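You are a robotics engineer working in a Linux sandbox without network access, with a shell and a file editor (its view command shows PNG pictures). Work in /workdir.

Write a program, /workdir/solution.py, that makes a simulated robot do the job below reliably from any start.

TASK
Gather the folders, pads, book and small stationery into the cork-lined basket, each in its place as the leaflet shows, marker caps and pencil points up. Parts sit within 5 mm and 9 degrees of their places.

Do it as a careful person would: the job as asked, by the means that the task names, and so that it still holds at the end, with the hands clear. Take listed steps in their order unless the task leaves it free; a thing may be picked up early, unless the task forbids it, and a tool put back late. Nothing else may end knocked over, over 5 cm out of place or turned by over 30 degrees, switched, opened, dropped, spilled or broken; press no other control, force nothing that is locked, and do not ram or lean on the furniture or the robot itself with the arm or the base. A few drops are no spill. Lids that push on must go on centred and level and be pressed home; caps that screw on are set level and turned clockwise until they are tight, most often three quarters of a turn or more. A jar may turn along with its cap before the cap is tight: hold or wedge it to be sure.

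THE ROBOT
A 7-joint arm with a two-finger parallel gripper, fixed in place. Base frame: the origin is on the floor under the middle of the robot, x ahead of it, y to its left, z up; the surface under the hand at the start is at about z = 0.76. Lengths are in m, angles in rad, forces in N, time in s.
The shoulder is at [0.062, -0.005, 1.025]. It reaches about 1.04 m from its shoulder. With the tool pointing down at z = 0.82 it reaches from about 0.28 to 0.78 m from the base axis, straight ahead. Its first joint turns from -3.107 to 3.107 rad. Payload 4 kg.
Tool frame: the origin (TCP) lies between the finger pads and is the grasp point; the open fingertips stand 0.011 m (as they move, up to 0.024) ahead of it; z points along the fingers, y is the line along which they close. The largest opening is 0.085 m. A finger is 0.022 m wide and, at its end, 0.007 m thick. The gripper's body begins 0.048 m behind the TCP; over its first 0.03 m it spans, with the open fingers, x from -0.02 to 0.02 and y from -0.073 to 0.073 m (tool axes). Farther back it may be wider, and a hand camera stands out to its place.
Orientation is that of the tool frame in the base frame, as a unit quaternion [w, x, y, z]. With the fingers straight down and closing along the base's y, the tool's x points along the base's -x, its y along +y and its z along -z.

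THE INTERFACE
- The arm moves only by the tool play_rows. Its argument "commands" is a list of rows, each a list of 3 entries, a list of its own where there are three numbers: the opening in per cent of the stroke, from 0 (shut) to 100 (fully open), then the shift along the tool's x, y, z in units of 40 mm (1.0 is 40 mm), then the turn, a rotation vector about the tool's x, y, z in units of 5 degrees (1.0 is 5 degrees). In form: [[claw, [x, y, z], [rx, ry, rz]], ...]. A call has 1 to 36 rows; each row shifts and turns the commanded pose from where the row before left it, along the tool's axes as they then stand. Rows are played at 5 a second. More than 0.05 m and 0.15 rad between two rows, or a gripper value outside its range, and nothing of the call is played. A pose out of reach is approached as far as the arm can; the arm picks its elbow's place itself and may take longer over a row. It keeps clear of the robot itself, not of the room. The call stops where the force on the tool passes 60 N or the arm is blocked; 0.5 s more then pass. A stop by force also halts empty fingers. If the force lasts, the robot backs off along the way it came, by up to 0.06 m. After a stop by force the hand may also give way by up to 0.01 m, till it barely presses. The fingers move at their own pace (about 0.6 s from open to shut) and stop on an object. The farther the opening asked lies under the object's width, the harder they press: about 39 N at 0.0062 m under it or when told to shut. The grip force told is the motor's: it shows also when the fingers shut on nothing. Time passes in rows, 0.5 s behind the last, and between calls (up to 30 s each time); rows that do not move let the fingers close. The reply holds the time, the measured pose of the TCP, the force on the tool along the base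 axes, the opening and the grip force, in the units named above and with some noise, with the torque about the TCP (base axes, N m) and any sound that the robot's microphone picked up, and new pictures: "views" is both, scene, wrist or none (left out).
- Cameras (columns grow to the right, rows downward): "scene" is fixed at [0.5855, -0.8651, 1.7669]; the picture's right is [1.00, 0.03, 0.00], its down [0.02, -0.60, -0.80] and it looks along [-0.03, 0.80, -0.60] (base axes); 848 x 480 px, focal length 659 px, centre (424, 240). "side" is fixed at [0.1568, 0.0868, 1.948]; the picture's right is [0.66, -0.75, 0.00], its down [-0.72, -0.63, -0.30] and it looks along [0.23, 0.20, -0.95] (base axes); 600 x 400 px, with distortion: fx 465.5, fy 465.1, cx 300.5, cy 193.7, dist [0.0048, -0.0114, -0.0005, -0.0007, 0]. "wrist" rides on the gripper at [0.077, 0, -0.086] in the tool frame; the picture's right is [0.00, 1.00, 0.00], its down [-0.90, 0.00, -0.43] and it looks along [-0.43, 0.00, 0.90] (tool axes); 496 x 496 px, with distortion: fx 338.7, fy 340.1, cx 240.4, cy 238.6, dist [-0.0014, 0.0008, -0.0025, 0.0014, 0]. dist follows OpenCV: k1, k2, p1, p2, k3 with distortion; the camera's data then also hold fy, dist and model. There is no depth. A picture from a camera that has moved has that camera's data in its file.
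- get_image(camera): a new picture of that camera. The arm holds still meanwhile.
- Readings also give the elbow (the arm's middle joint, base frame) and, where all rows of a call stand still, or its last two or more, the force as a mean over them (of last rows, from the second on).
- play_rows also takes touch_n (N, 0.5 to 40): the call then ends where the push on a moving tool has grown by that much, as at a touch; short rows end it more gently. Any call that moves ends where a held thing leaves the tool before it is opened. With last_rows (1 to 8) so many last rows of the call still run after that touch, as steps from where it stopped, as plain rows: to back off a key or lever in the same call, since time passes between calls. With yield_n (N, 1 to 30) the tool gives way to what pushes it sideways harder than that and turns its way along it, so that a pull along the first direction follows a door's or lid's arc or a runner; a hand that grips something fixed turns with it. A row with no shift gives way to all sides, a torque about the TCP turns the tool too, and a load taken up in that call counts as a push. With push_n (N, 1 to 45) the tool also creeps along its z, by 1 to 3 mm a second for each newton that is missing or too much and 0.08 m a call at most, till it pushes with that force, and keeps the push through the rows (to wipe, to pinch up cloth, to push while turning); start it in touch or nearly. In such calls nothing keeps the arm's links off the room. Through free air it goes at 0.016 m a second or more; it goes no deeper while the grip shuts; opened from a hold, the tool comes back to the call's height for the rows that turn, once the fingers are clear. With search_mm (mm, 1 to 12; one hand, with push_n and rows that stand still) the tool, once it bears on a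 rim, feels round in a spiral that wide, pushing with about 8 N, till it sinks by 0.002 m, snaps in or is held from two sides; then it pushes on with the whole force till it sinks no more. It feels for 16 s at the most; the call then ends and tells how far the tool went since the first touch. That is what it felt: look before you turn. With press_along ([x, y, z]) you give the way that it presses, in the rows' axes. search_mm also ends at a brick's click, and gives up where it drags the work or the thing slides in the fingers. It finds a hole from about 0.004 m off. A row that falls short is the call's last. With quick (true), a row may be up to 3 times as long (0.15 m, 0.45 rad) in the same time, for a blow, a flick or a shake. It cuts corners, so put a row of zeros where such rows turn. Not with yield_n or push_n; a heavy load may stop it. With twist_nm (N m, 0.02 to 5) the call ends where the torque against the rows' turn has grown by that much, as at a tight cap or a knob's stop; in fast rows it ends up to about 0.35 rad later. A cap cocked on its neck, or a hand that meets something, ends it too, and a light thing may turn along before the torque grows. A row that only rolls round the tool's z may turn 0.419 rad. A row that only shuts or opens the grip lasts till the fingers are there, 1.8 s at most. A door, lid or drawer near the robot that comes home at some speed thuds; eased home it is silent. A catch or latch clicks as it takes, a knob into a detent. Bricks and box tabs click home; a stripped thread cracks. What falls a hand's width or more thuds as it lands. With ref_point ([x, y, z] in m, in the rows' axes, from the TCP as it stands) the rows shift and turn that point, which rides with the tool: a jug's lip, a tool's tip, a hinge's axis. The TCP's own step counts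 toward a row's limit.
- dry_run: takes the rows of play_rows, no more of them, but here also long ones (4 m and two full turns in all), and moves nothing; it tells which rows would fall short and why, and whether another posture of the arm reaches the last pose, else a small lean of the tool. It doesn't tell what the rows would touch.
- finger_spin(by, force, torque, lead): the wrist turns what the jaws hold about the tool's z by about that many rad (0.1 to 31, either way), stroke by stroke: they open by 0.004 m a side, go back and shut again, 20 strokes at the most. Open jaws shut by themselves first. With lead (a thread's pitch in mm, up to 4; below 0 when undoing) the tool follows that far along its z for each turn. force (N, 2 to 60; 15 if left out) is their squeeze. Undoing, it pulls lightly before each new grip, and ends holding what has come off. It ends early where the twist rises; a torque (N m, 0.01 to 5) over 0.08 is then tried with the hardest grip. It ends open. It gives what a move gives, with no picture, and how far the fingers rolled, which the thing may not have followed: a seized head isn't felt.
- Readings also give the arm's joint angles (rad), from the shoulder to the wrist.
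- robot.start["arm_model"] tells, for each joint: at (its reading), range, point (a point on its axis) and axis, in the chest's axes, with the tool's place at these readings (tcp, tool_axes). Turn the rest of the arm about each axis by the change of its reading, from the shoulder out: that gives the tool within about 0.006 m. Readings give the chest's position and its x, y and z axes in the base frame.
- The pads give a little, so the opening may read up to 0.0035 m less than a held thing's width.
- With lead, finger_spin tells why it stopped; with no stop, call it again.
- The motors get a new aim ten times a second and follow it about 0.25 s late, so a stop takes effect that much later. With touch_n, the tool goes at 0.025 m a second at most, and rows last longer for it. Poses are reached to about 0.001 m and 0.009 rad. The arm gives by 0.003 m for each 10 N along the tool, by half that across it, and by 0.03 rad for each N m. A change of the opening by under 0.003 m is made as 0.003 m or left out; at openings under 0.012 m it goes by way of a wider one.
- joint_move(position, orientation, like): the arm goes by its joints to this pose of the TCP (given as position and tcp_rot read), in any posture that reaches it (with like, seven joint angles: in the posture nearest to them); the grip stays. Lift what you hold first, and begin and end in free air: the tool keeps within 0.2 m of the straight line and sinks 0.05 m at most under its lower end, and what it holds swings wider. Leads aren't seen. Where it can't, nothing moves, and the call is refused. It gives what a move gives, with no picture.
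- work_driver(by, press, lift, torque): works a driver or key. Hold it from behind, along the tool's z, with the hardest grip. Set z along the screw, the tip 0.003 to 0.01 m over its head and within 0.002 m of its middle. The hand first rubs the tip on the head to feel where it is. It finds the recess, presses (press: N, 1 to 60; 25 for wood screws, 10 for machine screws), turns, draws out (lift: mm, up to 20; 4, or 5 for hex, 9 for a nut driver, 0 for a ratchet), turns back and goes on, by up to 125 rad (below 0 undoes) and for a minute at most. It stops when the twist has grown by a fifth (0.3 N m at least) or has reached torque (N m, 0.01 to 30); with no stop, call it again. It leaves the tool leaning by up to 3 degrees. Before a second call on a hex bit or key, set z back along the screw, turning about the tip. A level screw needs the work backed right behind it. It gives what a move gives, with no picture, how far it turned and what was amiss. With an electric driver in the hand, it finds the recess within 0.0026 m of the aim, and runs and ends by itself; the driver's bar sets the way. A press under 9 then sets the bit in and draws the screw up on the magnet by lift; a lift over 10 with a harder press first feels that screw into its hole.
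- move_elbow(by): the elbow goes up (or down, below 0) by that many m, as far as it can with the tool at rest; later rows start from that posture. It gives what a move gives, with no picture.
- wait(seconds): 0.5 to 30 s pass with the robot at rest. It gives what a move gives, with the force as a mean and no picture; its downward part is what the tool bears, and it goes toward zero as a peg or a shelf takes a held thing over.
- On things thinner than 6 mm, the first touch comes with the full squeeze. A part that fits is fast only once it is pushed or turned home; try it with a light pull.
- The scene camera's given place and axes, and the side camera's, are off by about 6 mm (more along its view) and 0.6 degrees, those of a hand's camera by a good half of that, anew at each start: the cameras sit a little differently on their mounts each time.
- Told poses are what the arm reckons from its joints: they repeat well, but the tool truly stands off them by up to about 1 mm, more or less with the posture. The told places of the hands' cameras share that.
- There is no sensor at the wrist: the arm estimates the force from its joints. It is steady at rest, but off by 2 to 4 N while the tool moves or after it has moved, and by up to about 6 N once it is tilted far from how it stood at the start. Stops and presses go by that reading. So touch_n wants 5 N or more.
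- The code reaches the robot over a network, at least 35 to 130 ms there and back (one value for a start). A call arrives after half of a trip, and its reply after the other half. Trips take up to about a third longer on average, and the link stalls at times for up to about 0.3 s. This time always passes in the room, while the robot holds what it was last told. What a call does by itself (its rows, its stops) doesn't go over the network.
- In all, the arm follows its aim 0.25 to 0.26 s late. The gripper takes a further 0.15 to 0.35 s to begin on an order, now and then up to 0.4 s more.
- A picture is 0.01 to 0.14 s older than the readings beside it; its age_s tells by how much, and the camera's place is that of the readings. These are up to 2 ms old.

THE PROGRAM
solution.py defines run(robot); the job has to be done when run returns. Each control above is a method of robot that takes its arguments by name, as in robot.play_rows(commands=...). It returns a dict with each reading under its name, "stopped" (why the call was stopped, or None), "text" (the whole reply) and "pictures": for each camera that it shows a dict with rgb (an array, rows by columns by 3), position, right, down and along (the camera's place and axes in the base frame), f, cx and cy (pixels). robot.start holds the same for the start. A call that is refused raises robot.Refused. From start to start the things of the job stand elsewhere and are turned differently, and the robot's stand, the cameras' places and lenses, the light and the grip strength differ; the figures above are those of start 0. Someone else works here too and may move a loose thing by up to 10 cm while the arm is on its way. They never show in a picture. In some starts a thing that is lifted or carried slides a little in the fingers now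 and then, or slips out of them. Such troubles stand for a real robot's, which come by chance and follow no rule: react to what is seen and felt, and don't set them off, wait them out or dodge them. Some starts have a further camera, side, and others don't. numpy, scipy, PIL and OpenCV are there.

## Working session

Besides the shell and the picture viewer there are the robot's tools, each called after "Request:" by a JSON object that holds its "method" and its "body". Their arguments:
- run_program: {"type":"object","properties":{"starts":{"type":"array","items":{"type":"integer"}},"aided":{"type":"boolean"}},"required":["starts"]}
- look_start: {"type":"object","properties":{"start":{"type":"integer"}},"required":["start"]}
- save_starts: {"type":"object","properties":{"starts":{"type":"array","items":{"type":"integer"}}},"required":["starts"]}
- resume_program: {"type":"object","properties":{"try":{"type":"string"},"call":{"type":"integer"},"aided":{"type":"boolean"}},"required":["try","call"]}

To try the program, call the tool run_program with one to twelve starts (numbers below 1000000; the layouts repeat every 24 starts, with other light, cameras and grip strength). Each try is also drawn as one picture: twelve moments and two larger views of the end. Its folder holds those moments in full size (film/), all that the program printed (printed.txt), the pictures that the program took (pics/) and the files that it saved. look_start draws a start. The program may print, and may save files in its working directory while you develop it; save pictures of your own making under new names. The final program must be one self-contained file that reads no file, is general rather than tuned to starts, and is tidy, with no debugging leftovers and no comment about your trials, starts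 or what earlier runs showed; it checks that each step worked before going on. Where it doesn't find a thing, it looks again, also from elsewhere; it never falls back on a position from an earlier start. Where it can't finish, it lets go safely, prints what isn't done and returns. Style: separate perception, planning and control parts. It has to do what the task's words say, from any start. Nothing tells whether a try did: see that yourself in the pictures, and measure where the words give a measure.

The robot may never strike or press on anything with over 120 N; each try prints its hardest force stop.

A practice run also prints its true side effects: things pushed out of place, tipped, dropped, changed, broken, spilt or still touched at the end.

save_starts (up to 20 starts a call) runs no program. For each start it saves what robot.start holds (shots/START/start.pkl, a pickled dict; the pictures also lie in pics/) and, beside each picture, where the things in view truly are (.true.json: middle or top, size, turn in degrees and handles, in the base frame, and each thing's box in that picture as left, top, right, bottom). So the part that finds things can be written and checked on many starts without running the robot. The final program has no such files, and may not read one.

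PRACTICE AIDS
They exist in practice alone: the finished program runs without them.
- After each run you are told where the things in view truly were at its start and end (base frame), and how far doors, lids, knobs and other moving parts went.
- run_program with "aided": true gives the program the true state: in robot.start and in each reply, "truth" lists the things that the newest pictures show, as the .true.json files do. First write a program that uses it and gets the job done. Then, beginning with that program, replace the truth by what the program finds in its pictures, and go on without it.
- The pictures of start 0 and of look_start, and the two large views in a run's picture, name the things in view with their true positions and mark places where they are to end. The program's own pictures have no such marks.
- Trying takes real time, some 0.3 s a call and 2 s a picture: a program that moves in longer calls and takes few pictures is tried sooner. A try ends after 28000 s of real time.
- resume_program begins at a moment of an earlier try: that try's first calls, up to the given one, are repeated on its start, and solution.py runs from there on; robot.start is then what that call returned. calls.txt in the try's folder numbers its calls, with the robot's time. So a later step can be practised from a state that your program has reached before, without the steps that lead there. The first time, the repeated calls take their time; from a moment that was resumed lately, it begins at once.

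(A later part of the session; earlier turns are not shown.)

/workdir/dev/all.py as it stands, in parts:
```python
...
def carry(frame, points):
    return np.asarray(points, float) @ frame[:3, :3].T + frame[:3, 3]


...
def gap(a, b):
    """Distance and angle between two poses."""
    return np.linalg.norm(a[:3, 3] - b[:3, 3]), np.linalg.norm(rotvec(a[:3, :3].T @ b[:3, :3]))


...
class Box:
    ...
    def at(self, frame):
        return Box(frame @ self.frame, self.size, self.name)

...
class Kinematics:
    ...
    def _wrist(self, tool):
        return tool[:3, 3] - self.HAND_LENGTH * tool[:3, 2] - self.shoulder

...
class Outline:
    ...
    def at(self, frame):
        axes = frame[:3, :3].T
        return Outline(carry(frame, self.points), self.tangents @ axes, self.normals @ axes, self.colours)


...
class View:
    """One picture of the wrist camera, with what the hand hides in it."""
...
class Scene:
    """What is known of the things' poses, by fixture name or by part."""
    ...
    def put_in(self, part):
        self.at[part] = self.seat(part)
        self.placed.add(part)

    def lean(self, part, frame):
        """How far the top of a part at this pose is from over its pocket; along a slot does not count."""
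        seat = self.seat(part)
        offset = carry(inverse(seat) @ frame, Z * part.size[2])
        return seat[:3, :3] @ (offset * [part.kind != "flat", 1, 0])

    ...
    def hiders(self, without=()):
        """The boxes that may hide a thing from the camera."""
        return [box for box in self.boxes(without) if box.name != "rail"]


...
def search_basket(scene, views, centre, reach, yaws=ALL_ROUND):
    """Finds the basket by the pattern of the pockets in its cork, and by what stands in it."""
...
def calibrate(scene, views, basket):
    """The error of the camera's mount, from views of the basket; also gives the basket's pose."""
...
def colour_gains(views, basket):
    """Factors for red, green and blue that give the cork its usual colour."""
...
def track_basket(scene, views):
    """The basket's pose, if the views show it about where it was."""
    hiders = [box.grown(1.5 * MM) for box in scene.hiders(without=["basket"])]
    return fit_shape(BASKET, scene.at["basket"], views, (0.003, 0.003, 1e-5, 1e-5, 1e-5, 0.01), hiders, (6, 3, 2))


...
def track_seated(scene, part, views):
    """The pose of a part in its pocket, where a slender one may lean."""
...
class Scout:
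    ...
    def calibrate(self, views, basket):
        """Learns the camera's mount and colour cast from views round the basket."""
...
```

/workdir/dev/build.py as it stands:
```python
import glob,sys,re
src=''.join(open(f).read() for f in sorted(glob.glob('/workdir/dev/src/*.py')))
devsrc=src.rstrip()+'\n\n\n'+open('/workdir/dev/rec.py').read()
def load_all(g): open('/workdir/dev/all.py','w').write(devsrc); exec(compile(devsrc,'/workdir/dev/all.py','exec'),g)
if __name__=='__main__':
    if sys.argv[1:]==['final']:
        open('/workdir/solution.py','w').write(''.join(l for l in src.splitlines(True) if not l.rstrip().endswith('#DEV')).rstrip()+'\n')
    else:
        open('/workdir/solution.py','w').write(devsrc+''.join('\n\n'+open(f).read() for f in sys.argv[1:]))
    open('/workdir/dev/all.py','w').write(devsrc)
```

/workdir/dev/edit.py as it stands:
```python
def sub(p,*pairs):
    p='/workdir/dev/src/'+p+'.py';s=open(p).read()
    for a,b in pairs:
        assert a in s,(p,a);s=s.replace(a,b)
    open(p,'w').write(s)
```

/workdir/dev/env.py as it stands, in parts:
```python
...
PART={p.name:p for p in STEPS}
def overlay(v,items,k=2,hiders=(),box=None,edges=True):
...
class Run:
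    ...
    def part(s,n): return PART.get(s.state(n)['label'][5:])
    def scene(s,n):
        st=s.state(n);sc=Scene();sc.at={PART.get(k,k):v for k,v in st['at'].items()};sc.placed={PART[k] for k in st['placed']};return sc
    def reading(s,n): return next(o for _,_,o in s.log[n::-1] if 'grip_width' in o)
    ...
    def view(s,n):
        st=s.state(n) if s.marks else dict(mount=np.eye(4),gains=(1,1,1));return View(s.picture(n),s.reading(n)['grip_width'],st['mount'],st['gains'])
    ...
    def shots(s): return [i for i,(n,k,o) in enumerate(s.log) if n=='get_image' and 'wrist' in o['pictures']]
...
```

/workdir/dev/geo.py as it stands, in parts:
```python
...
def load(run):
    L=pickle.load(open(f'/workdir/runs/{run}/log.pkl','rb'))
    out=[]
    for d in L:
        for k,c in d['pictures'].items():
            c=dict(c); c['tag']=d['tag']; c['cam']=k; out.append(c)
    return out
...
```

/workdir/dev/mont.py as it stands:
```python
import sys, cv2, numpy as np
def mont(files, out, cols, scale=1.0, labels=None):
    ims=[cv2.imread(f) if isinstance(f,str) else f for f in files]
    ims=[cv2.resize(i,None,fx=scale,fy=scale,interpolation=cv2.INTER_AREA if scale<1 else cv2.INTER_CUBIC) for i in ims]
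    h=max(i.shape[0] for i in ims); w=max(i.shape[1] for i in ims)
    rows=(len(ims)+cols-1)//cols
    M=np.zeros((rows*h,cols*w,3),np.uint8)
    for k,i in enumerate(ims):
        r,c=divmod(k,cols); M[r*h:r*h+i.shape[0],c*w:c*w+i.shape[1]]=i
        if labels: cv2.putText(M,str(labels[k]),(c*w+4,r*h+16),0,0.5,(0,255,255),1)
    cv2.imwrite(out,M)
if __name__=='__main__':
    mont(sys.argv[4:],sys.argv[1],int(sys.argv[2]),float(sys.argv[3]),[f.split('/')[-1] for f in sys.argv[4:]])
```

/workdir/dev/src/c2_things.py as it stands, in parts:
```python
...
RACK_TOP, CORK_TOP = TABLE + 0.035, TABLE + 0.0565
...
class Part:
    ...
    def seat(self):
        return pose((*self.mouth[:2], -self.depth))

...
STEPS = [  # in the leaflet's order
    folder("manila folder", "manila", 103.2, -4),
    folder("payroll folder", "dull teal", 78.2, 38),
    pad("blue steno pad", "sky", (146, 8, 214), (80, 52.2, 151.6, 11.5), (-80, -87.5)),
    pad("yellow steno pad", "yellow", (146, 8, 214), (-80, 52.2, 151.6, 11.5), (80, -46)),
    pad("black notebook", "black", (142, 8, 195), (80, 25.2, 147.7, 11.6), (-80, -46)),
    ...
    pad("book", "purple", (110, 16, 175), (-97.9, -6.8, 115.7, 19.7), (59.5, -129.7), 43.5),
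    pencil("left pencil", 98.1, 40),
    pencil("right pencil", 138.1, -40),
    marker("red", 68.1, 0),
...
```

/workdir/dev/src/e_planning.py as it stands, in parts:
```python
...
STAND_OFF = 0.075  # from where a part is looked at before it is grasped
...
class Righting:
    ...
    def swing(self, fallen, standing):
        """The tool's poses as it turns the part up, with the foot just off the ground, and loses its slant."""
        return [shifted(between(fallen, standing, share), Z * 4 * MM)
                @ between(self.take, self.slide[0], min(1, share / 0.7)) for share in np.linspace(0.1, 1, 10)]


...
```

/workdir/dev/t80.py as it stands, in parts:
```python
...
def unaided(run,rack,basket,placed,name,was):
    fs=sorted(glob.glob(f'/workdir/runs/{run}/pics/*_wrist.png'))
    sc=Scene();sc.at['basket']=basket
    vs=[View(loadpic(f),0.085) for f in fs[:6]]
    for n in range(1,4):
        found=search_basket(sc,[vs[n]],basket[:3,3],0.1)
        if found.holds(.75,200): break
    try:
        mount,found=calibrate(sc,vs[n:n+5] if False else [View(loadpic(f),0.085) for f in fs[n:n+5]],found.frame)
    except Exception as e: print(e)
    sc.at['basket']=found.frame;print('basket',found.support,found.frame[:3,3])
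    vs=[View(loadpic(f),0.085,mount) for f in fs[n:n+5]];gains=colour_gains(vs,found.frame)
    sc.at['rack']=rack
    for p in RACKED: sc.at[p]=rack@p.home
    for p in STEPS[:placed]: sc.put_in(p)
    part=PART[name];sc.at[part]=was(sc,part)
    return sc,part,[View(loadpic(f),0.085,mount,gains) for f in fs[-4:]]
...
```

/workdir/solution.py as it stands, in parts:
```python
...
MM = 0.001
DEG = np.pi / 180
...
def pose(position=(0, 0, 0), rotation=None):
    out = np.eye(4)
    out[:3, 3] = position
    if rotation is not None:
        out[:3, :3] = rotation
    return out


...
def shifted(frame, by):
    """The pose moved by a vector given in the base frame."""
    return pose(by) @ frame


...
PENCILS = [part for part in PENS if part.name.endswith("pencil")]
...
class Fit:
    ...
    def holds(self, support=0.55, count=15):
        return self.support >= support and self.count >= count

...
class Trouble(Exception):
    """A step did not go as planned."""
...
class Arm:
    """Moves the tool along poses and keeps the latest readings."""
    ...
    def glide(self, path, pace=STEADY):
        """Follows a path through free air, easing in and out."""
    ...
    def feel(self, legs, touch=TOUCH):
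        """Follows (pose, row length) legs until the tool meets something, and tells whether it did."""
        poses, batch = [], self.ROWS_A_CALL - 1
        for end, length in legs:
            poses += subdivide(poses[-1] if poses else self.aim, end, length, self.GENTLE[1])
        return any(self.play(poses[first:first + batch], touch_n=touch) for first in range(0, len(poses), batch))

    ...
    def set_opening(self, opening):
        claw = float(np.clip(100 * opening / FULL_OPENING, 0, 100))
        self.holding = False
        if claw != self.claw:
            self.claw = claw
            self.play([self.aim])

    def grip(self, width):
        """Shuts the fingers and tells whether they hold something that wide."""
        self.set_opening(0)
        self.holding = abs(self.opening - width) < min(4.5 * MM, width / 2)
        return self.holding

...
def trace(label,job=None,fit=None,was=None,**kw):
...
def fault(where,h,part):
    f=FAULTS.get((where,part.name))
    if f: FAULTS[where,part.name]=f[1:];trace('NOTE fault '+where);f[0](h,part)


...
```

View /tmp/p.png

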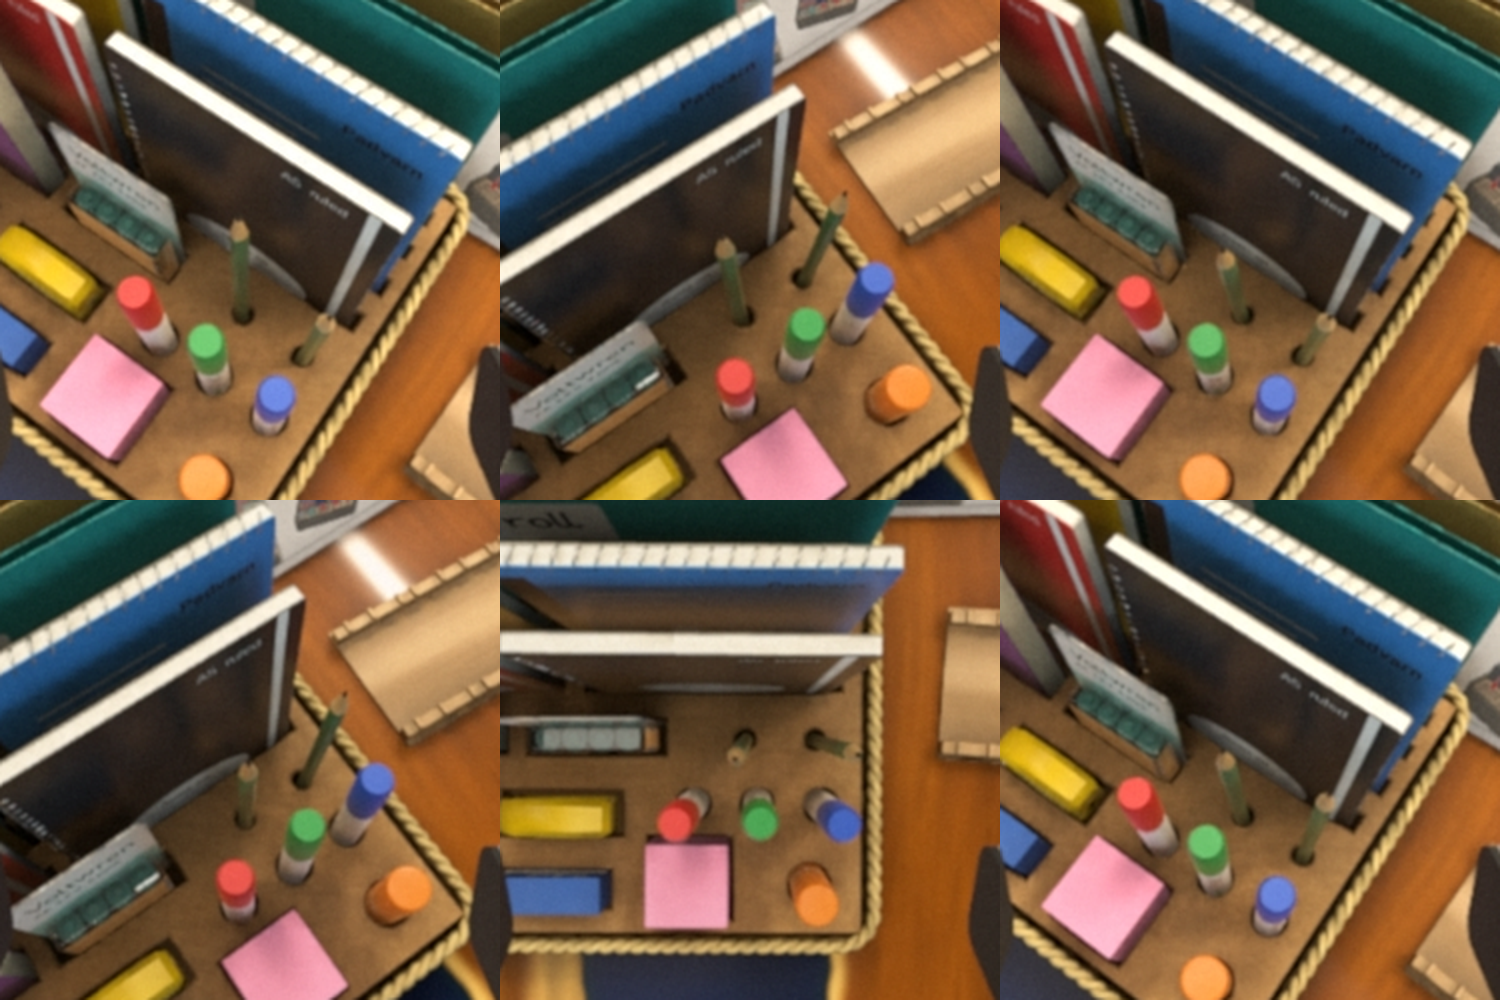

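```bash
cd /workdir/dev && cat > t84.py <<'E'
from env import *
from PIL import Image
d='/workdir/runs/031_start134/pics/'
def pic(n):
    f=glob.glob(d+f'{n:03d}_wrist.png')[0];c=json.load(open(f[:-4]+'.json'));c['rgb']=np.array(Image.open(f).convert('RGB'));return c
ns=sorted(int(os.path.basename(f)[:3]) for f in glob.glob(d+'*_wrist.png'));print(ns[:12])
sc=Scene();V=[View(pic(n),.085) for n in ns[1:6]]
f=search_basket(sc,V[:1],np.array([.52,.33,CORK_TOP]),.25);mount,f=calibrate(sc,V,f.frame);print(f.support,f.frame[:3,3]);g=colour_gains(V,f.frame);sc.at['basket']=f.frame
for p in STEPS: sc.put_in(p)
mk=lambda n:View(pic(n),.085,mount,g)
ft=track_basket(sc,[mk(554),mk(556)]);print('basket',ft.support,ft.count,gap(ft.frame,sc.at['basket']))
for name,sets in (('left pencil',((554,556),(558,562),(577,581),(577,581,584),(626,631),(626,631,634))),('right pencil',((554,556),(586,590),(601,606),(618,622)))):
  p=PART[name]
  for s in sets:
    vs=[mk(n) for n in s];r=track_seated(sc,p,vs);print(name,s,round(r.support,2),r.count,(sc.at['basket'][:3,:3].T@sc.lean(p,r.frame)*1000).round(1))
    if s==(577,581,584): cv2.imwrite('/tmp/p.png',np.hstack([overlay(v,[(p.shape,r.frame)],k=4,hiders=sc.hiders([p]),box=(carry(sc.seat(p),Z*.08),60)) for v in vs]))
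E
python3 t84.py; grep -n "MOST_LEAN" src/*.py | head -3; sed -n 83,92p src/c2_things.py; grep -n "^class Fit" -A22 src/d2_fits.py
```

```text
[0, 9, 12, 15, 18, 22, 26, 29, 33, 35, 38, 43]
0.9927300554811556 [0.5161 0.3301 0.8164]
basket 0.9060567272585909 183 (np.float64(0.0006810893889615528), np.float64(0.0018642663039618293))
left pencil (554, 556) 0.54 74 [-6.2  5.1  0. ]
left pencil (558, 562) 0.41 67 [-5.2  6.   0. ]
left pencil (577, 581) 0.39 54 [-3.7 -8.3 -0. ]
left pencil (577, 581, 584) 0.38 71 [-3.4 -8.1 -0. ]
left pencil (626, 631) 0.42 53 [-3.5 -8.1 -0. ]
left pencil (626, 631, 634) 0.39 72 [-3.9 -8.  -0. ]
right pencil (554, 556) 0.64 77 [ 4.9 -7.  -0. ]
right pencil (586, 590) 0.45 57 [ 5.4 -6.2 -0. ]
right pencil (601, 606) 0.5 63 [-9.1  0.2 -0. ]
right pencil (618, 622) 0.49 63 [-1.3  0.9  0. ]
src/d3_scene.py:9:MOST_LEAN = {"flat": 6 * MM, "pen": 8 * MM}  # at a part's top; its middle is then up to 4 mm from its place
src/d3_scene.py:34:        return np.linalg.norm(self.lean(part, frame)) > MOST_LEAN.get(part.kind, np.inf) * strictness
def pencil(name, u, place):
    shape = Shape(rod("eraser", (0, 5), (1, 6), (5, 6)), rod("glossy green", (18.3, 7), (156.5, 7)),
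                  rod("wood", (156.5, 6.6), (170, 1.6)))
    return Part(name, (7.4, 7.4, 175), shape, (u, -7.8, 10.9), 43.5, "pen", on_rest(place, 175, 19), 0)


def stapler(colour, length, u, width):
    end = length / 2
    profile = [(-end, 11, 0), (-end, 11, 4), (end - 3, 11, 0), (end - 3, 11, 4), (1 - end, 8.2, 19.5),
               (-0.69 * end, 10.9, 22.5), (0.22 * end, 7.5, 28.5), (0.81 * end, 6.1, 29.8), (end - 0.5, 6.9, 24),
73:class Fit:
74-    frame: np.ndarray
75-    support: float  # the share of the outline in sight that lies on edges of the picture
76-    count: int  # how many points of the outline were in sight
77-
78-    def holds(self, support=0.55, count=15):
79-        return self.support >= support and self.count >= count
80-
81-    def merit(self):
82-        return self.support * min(1, self.count / 40)
83-
84-
85-def solve_robustly(misses, weights, freedom, tolerance, step):
86-    """Gauss-Newton on pixel misses, against a prior of zero with the given spreads."""
87-    freedom = np.asarray(freedom, float)
88-    weights = weights * min(1, 60 / max(weights.sum(), 1)) / 0.5**2
89-    for round_ in range(6):
90-        now = misses(step)
91-        slopes = np.array([misses(step + 1e-6 * axis) - now for axis in np.eye(len(step))]).T / 1e-6
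92-        trust = weights / (1 + (now / (tolerance * max(1, 3 - round_))) ** 2) ** 2
93-        normal = slopes.T @ (slopes * trust[:, None]) + np.diag(freedom**-2)
94-        step = step - np.linalg.solve(normal, slopes.T @ (trust * now) + step / freedom**2)
95-    return step
```

View /tmp/p.png

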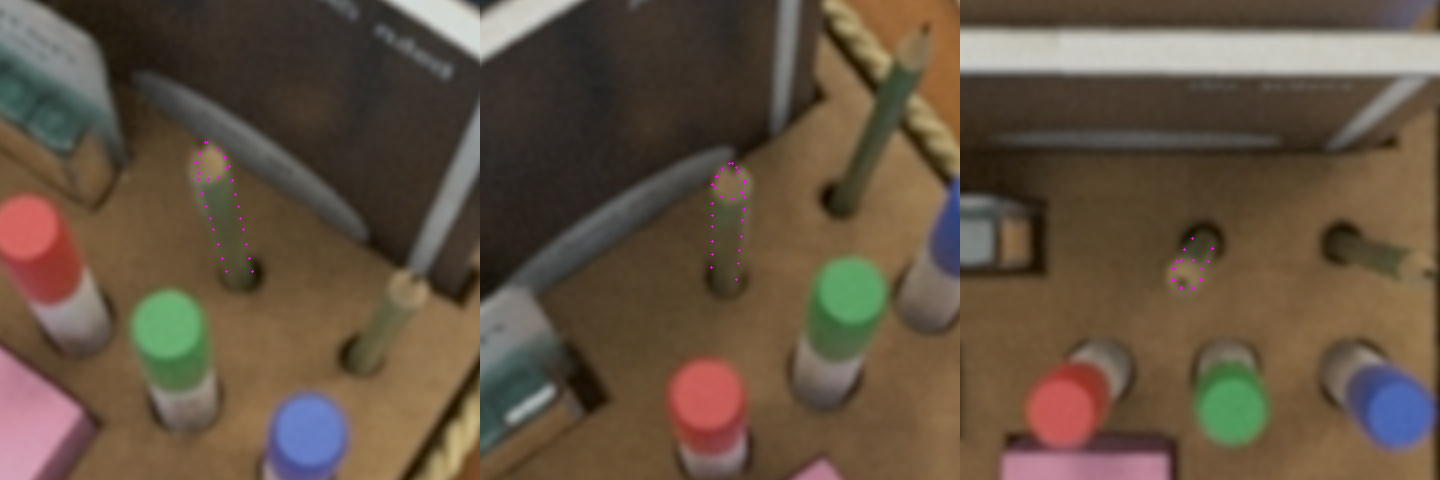

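```bash
cd /workdir/dev && cat > t85.py <<'E'
from env import *
from multiprocessing import Pool
def one(r):
    R=Run(r);out=[]
    m=[k for k in R.marks if R.snap[k]['label'][5:]=='left pencil']
    if not m: return out
    n0=m[0];sc=R.scene(n0+1);shots=[n for n in R.shots() if n0-120<n<n0]
    near=[n for n in shots if np.linalg.norm(R.view(n).eye[:2]-sc.seat(PART['left pencil'])[:2,3])<.22 and R.reading(n)['grip_width']>.012 and R.reading(n)['grip_force']<5]
    for a,b in list(zip(near,near[1:]))[-3:]+[(n,n) for n in near[-3:]]:
        for name in ('left pencil','right pencil'):
            f=track_seated(sc,PART[name],[R.view(n) for n in {a,b}])
            if f.count>=15: out.append((round(f.support,2),f.count,r,len({a,b})))
    return out
runs=[os.path.basename(d) for d in glob.glob('/workdir/runs/030_*')+glob.glob('/workdir/runs/027_*')]
with Pool(8) as p: o=sum(p.map(one,runs),[])
print(len(o));print(sorted(o)[::-1][:25])
E
timeout 280 python3 t85.py; grep -h "inspect.*pencil\|seated.*pencil" ../runs/030_*/trace.txt ../runs/027_*/trace.txt | head -3; nproc
```

```text
181
[(np.float64(0.39), 15, '027_start47', 2), (np.float64(0.39), 15, '027_start47', 2), (np.float64(0.39), 15, '027_start47', 1), (np.float64(0.37), 15, '027_start44', 2), (np.float64(0.37), 15, '027_start44', 1), (np.float64(0.36), 15, '030_start60', 2), (np.float64(0.36), 15, '030_start60', 1), (np.float64(0.34), 15, '030_start67', 2), (np.float64(0.34), 15, '030_start67', 1), (np.float64(0.34), 15, '027_start37', 2), (np.float64(0.34), 15, '027_start37', 1), (np.float64(0.32), 15, '027_start37', 2), (np.float64(0.32), 15, '027_start37', 1), (np.float64(0.27), 30, '030_start63', 2), (np.float64(0.27), 30, '030_start63', 1), (np.float64(0.27), 29, '027_start36', 2), (np.float64(0.27), 29, '027_start36',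 1), (np.float64(0.27), 28, '027_start43', 2), (np.float64(0.27), 28, '027_start43', 1), (np.float64(0.27), 25, '030_start64', 2), (np.float64(0.27), 25, '030_start64', 1), (np.float64(0.26), 30, '027_start36', 2), (np.float64(0.26), 30, '027_start36', 1), (np.float64(0.26), 29, '030_start64', 2), (np.float64(0.26), 29, '030_start64', 1)]
 261 seated sup 0.80 n 93 part left pencil lean 6.6 -8.7 -0.0
 289 seated sup 0.79 n 94 part right pencil lean 5.9 -14.2 -0.0
 549 seated sup 0.59 n 79 part left pencil lean -4.9 11.2 0.0
2
```

```bash
cd /workdir/dev && sed -i 's/^print(len(o));.*/print([(float(a),b) for a,b,_,_ in sorted(x for x in o if x[1]>=40)[::-1][:12]])/; s/Pool(8)/Pool(2)/' t85.py && timeout 200 python3 t85.py; grep -h "inspect.*pencil\|seated.*pencil" ../runs/030_*/trace.txt ../runs/027_*/trace.txt | awk '{print $4,$6}' | sort -n | head -12 | tr '\n' ';'
```

```text
[(0.19, 52), (0.15, 59), (0.15, 50), (0.15, 50), (0.14, 50), (0.14, 50), (0.14, 50), (0.14, 46), (0.14, 46), (0.14, 45), (0.14, 45), (0.14, 45)]
0.48 60;0.50 60;0.50 61;0.51 93;0.52 69;0.54 74;0.55 60;0.55 60;0.55 74;0.58 76;0.59 74;0.59 79;
```

```bash
cd /workdir/dev && python3 - <<'E'
from edit import sub
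sub('d3_scene',('''    """An empty pocket lends the outline of a small part more support than that of a slender one."""
    return fit.holds(0.6 if part.kind == "small" else 0.42)
''','''    """An empty pocket lends a small part's outline more support than a slender one's; a pencil shows faintly."""
    return fit.holds(0.6 if part.kind == "small" else 0.42) or (part in PENCILS and fit.holds(0.3, 45))
'''))
sub('f_control',('''    def glide(self, path, pace=STEADY):
        """Follows a path through free air, easing in and out."""''','''    def glide(self, path, pace=STEADY, slack=1):
        """Follows a path through free air, easing in and out. More slack allows for an arm that gives under load."""'''),
('''            if distance > 6 * MM or angle > 2 * DEG:''','''            if distance > 6 * MM * slack or angle > 2 * DEG * slack:'''))
sub('h_handler',('''        if arm.feel([(take, 3 * MM)]):
            arm.glide([take @ pose(-Z * STAND_OFF)], Arm.GENTLE)
            raise Trouble("the fingers did not get round it")
        arm.set_opening(0)
        arm.robot.get_image(camera="scene")  #DEV
        arm.glide(righting.swing(self.scene.at[part], standing), Arm.GENTLE)
        arm.feel([(shifted(arm.aim, -Z * 6 * MM), MM)], 6)
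        arm.robot.get_image(camera="scene")  #DEV
        trace("NOTE stood", width=arm.opening * 1000)  #DEV
        if not arm.grip(self.plan.grasp.width):
            raise Trouble("the fingers did not get hold of it")
        self.scene.at[part] = standing
        arm.set_opening(self.plan.grasp.ajar)
        arm.glide(standing @ righting.slide[1:], Arm.GENTLE)
''','''        if arm.feel([(take, 3 * MM)]) or not self.swing_up(righting.swing(self.scene.at[part], standing)):
            arm.set_opening(righting.opening)
            arm.glide([arm.aim @ pose(-Z * STAND_OFF)], Arm.GENTLE)
            raise Trouble("it could not be stood up")
        self.scene.at[part] = standing
        arm.set_opening(self.plan.grasp.ajar)
        arm.glide(standing @ righting.slide[1:], Arm.GENTLE, slack=2)

    def swing_up(self, path):
        """Shuts the fingers on a fallen part, turns it up and sets it on its foot. Tells whether that worked."""
        arm = self.arm
        arm.set_opening(0)
        try:
            arm.glide(path, Arm.GENTLE, slack=3)
        except Trouble:
            return False
        arm.feel([(shifted(arm.aim, -Z * 6 * MM), MM)], 6)
        trace("NOTE stood", width=arm.opening * 1000)  #DEV
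        return arm.grip(self.plan.grasp.width)
'''))
E
cd /workdir && python3 dev/build.py final && python3 -c "import solution" && python3 dev/tidy.py; awk 'length>120' solution.py; wc -l solution.py; grep -n "def station_cost" -A22 dev/src/e_planning.py; grep -n "def routes" -A45 dev/src/e_planning.py; grep -n "def follow" -A16 dev/src/e_planning.py; grep -n "def posture" -A22 dev/src/b_robot.py
```

```text
unused arg outline eye
1557         def first_open(plans):
1567         direct = first_open(self.plans(part, frame, grasps(part), seatings(part)))
1570         detour = first_open(self.detours(part))
2540 solution.py
257:    def station_cost(self, tools, hand, obstacles):
258-        """What it costs to go through these poses, for narrow gaps and a strained arm; infinite if impossible."""
259-        room = Boxes.WIDE
260-        for tool in tools:
261-            room = min(room, hand.gap_to(obstacles, tool))
262-            if room < 0.5 * MM:
263-                return np.inf
264-        joints = self.kinematics.posture(tools[0])
265-        strain = 0
266-        for tool in tools:
267-            joints = self.follow([tool], joints)
268-            if joints is None:
269-                return np.inf
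270-            room = min(room, self.kinematics.clearance(joints, obstacles) - 0.01)
271-            strain = max(strain, self.kinematics.strain(joints))
272-        return np.inf if room < 0.5 * MM else strain + 8 * max(0, 1 - room / (5 * MM)) ** 2
273-
274-    def best_take(self, part, frame, grasp, lift, obstacles):
275-        hand = Boxes(hand_boxes(grasp.wide))
276-
277-        def cost(take):
278-            tool = frame @ take.tool
279-            backs = [tool @ pose(-Z * back) for back in (0, 0.02, 0.045, STAND_OFF)]
447:    def routes(self, start, joints, goal, openings, part=None, hold=None):
448-        """Ways to a pose, the lowest first: straight up, across by the joints, straight down.
449-
450-        Each is the pose at which to leave off rising, and the postures of the way across, at whose end the
451-        fingers change from one opening to the other. In the last ways one joint moves before or after the rest.
452-        """
453-        if self.follow([start], joints) is None and (eased := self.kinematics.posture(start)) is not None:
454-            joints = eased
455-        goal_joints = self.kinematics.posture(goal)
456-        if joints is None or goal_joints is None:
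457-            return
458-        load = [body.at(hold) for body in part.bodies] if part else []
459-        leaving, arriving = (Boxes(hand_boxes(opening) + load) for opening in openings)
460-        obstacles = self.obstacles(without=[part])
461-        for height in TABLE + np.array([0, 0.09, 0.13, 0.18, 0.22, 0.245, 0.265, 0.3, 0.36]):
462-            ends = [list(itertools.islice(tops, 2)) for tops in (
463-                self.raised(start, joints, leaving, height, obstacles),
464-                self.unflipped(self.raised(goal, goal_joints, arriving, height, obstacles), goal))]
465-            for (top, first), (_, last) in itertools.product(*ends):
466-                if self.is_free(first, last, leaving, obstacles):
467-                    yield top, [first, last]
468-                    break
469-        for (top, first), (_, last), alone in itertools.product(*ends, np.eye(7, dtype=bool)[[1, 0, 2, 6, 4]]):
470-            for corner in (np.where(alone, last, first), np.where(alone, first, last)):
471-                if self.is_free(first, corner, leaving, obstacles) and self.is_free(corner, last, leaving, obstacles):
472-                    yield top, [first, corner, last]
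473-
474-    def is_free(self, first, last, moving, obstacles):
475-        return all(moving.gap_to(obstacles, self.kinematics.forward(joints)) > BERTH
476-                   and self.kinematics.clearance(joints, obstacles) > BERTH
477-                   for joints in np.linspace(first, last, int(np.abs(last - first).max() / 0.04) + 2))
478-
479-    def passes(self, start, end, moving, obstacles):
480-        """Tells whether a straight move keeps a little way off everything, or no nearer than it begins."""
481-        room, (distance, angle), done = moving.gap_to(obstacles, start), gap(start, end), 0
482-        least, length = min(room - 0.5 * MM, 3 * MM), distance + 0.25 * angle
483-        while done < length and room > least:
484-            done += max(room, 0) + 2 * MM
485-            room = moving.gap_to(obstacles, between(start, end, min(1, done / length)))
486-        return room > least
487-
488-    def raised(self, tool, joints, moving, height, obstacles):
489-        """Poses and joints after rising till all is above a height."""
490-        if moving.lowest(tool) >= height:
491-            yield tool, joints
492-            return
251:    def follow(self, poses, joints):
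252-        """The joint angles at the end of a path of poses, or None if it leaves the arm's reach."""
253-        for tool in poses:
254-            joints = self.kinematics.solve(tool, joints) if joints is not None else None
255-        return joints
256-
257-    def station_cost(self, tools, hand, obstacles):
258-        """What it costs to go through these poses, for narrow gaps and a strained arm; infinite if impossible."""
259-        room = Boxes.WIDE
260-        for tool in tools:
261-            room = min(room, hand.gap_to(obstacles, tool))
262-            if room < 0.5 * MM:
263-                return np.inf
264-        joints = self.kinematics.posture(tools[0])
265-        strain = 0
266-        for tool in tools:
267-            joints = self.follow([tool], joints)
89:    def posture(self, target):
90-        """Joint angles for a pose with the elbow up, or else swung a little aside; None if out of reach."""
91-        if not 0.2 < self.stretch(target) < 0.74:
92-            return None
93-        found = []
94-        for swivel in (0, 0.45, -0.45, 0.9, -0.9):
95-            joints = self._converge(target, self._first_guess(target, swivel), held=[2])
96-            if joints is not None:
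97-                joints[6] = wrap(joints[6])
98-                found.append((self.strain(joints), tuple(joints)))
99-                if min(found)[0] < 0.5:
100-                    break
101-        return np.array(min(found)[1]) if found and np.isfinite(min(found)[0]) else None
102-
103-    def strain(self, joints):
104-        """A cost that grows towards the joints' limits, the robot's mast, a low elbow and a straight wrist."""
105-        room = np.minimum(joints - self.low, self.high - joints) / 0.25
106-        room = np.r_[room, (self.clearance(joints, self.mast) - self.MAST_MARGIN) / 0.02]
107-        if room.min() < 0:
108-            return np.inf
109-        return np.sum(np.maximum(0, 1 - room)) * 3 + abs(joints[2]) + max(0, 1 - abs(joints[5]) / 0.2)
110-
111-    def solve(self, target, seed):
```

```bash
cd /workdir && cp solution.py dev/final_033.py && rm -rf dev/src_033 && cp -r dev/src dev/src_033 && grep -c "trace(\|fault(\|Recorder" solution.py
```

```text
0
```

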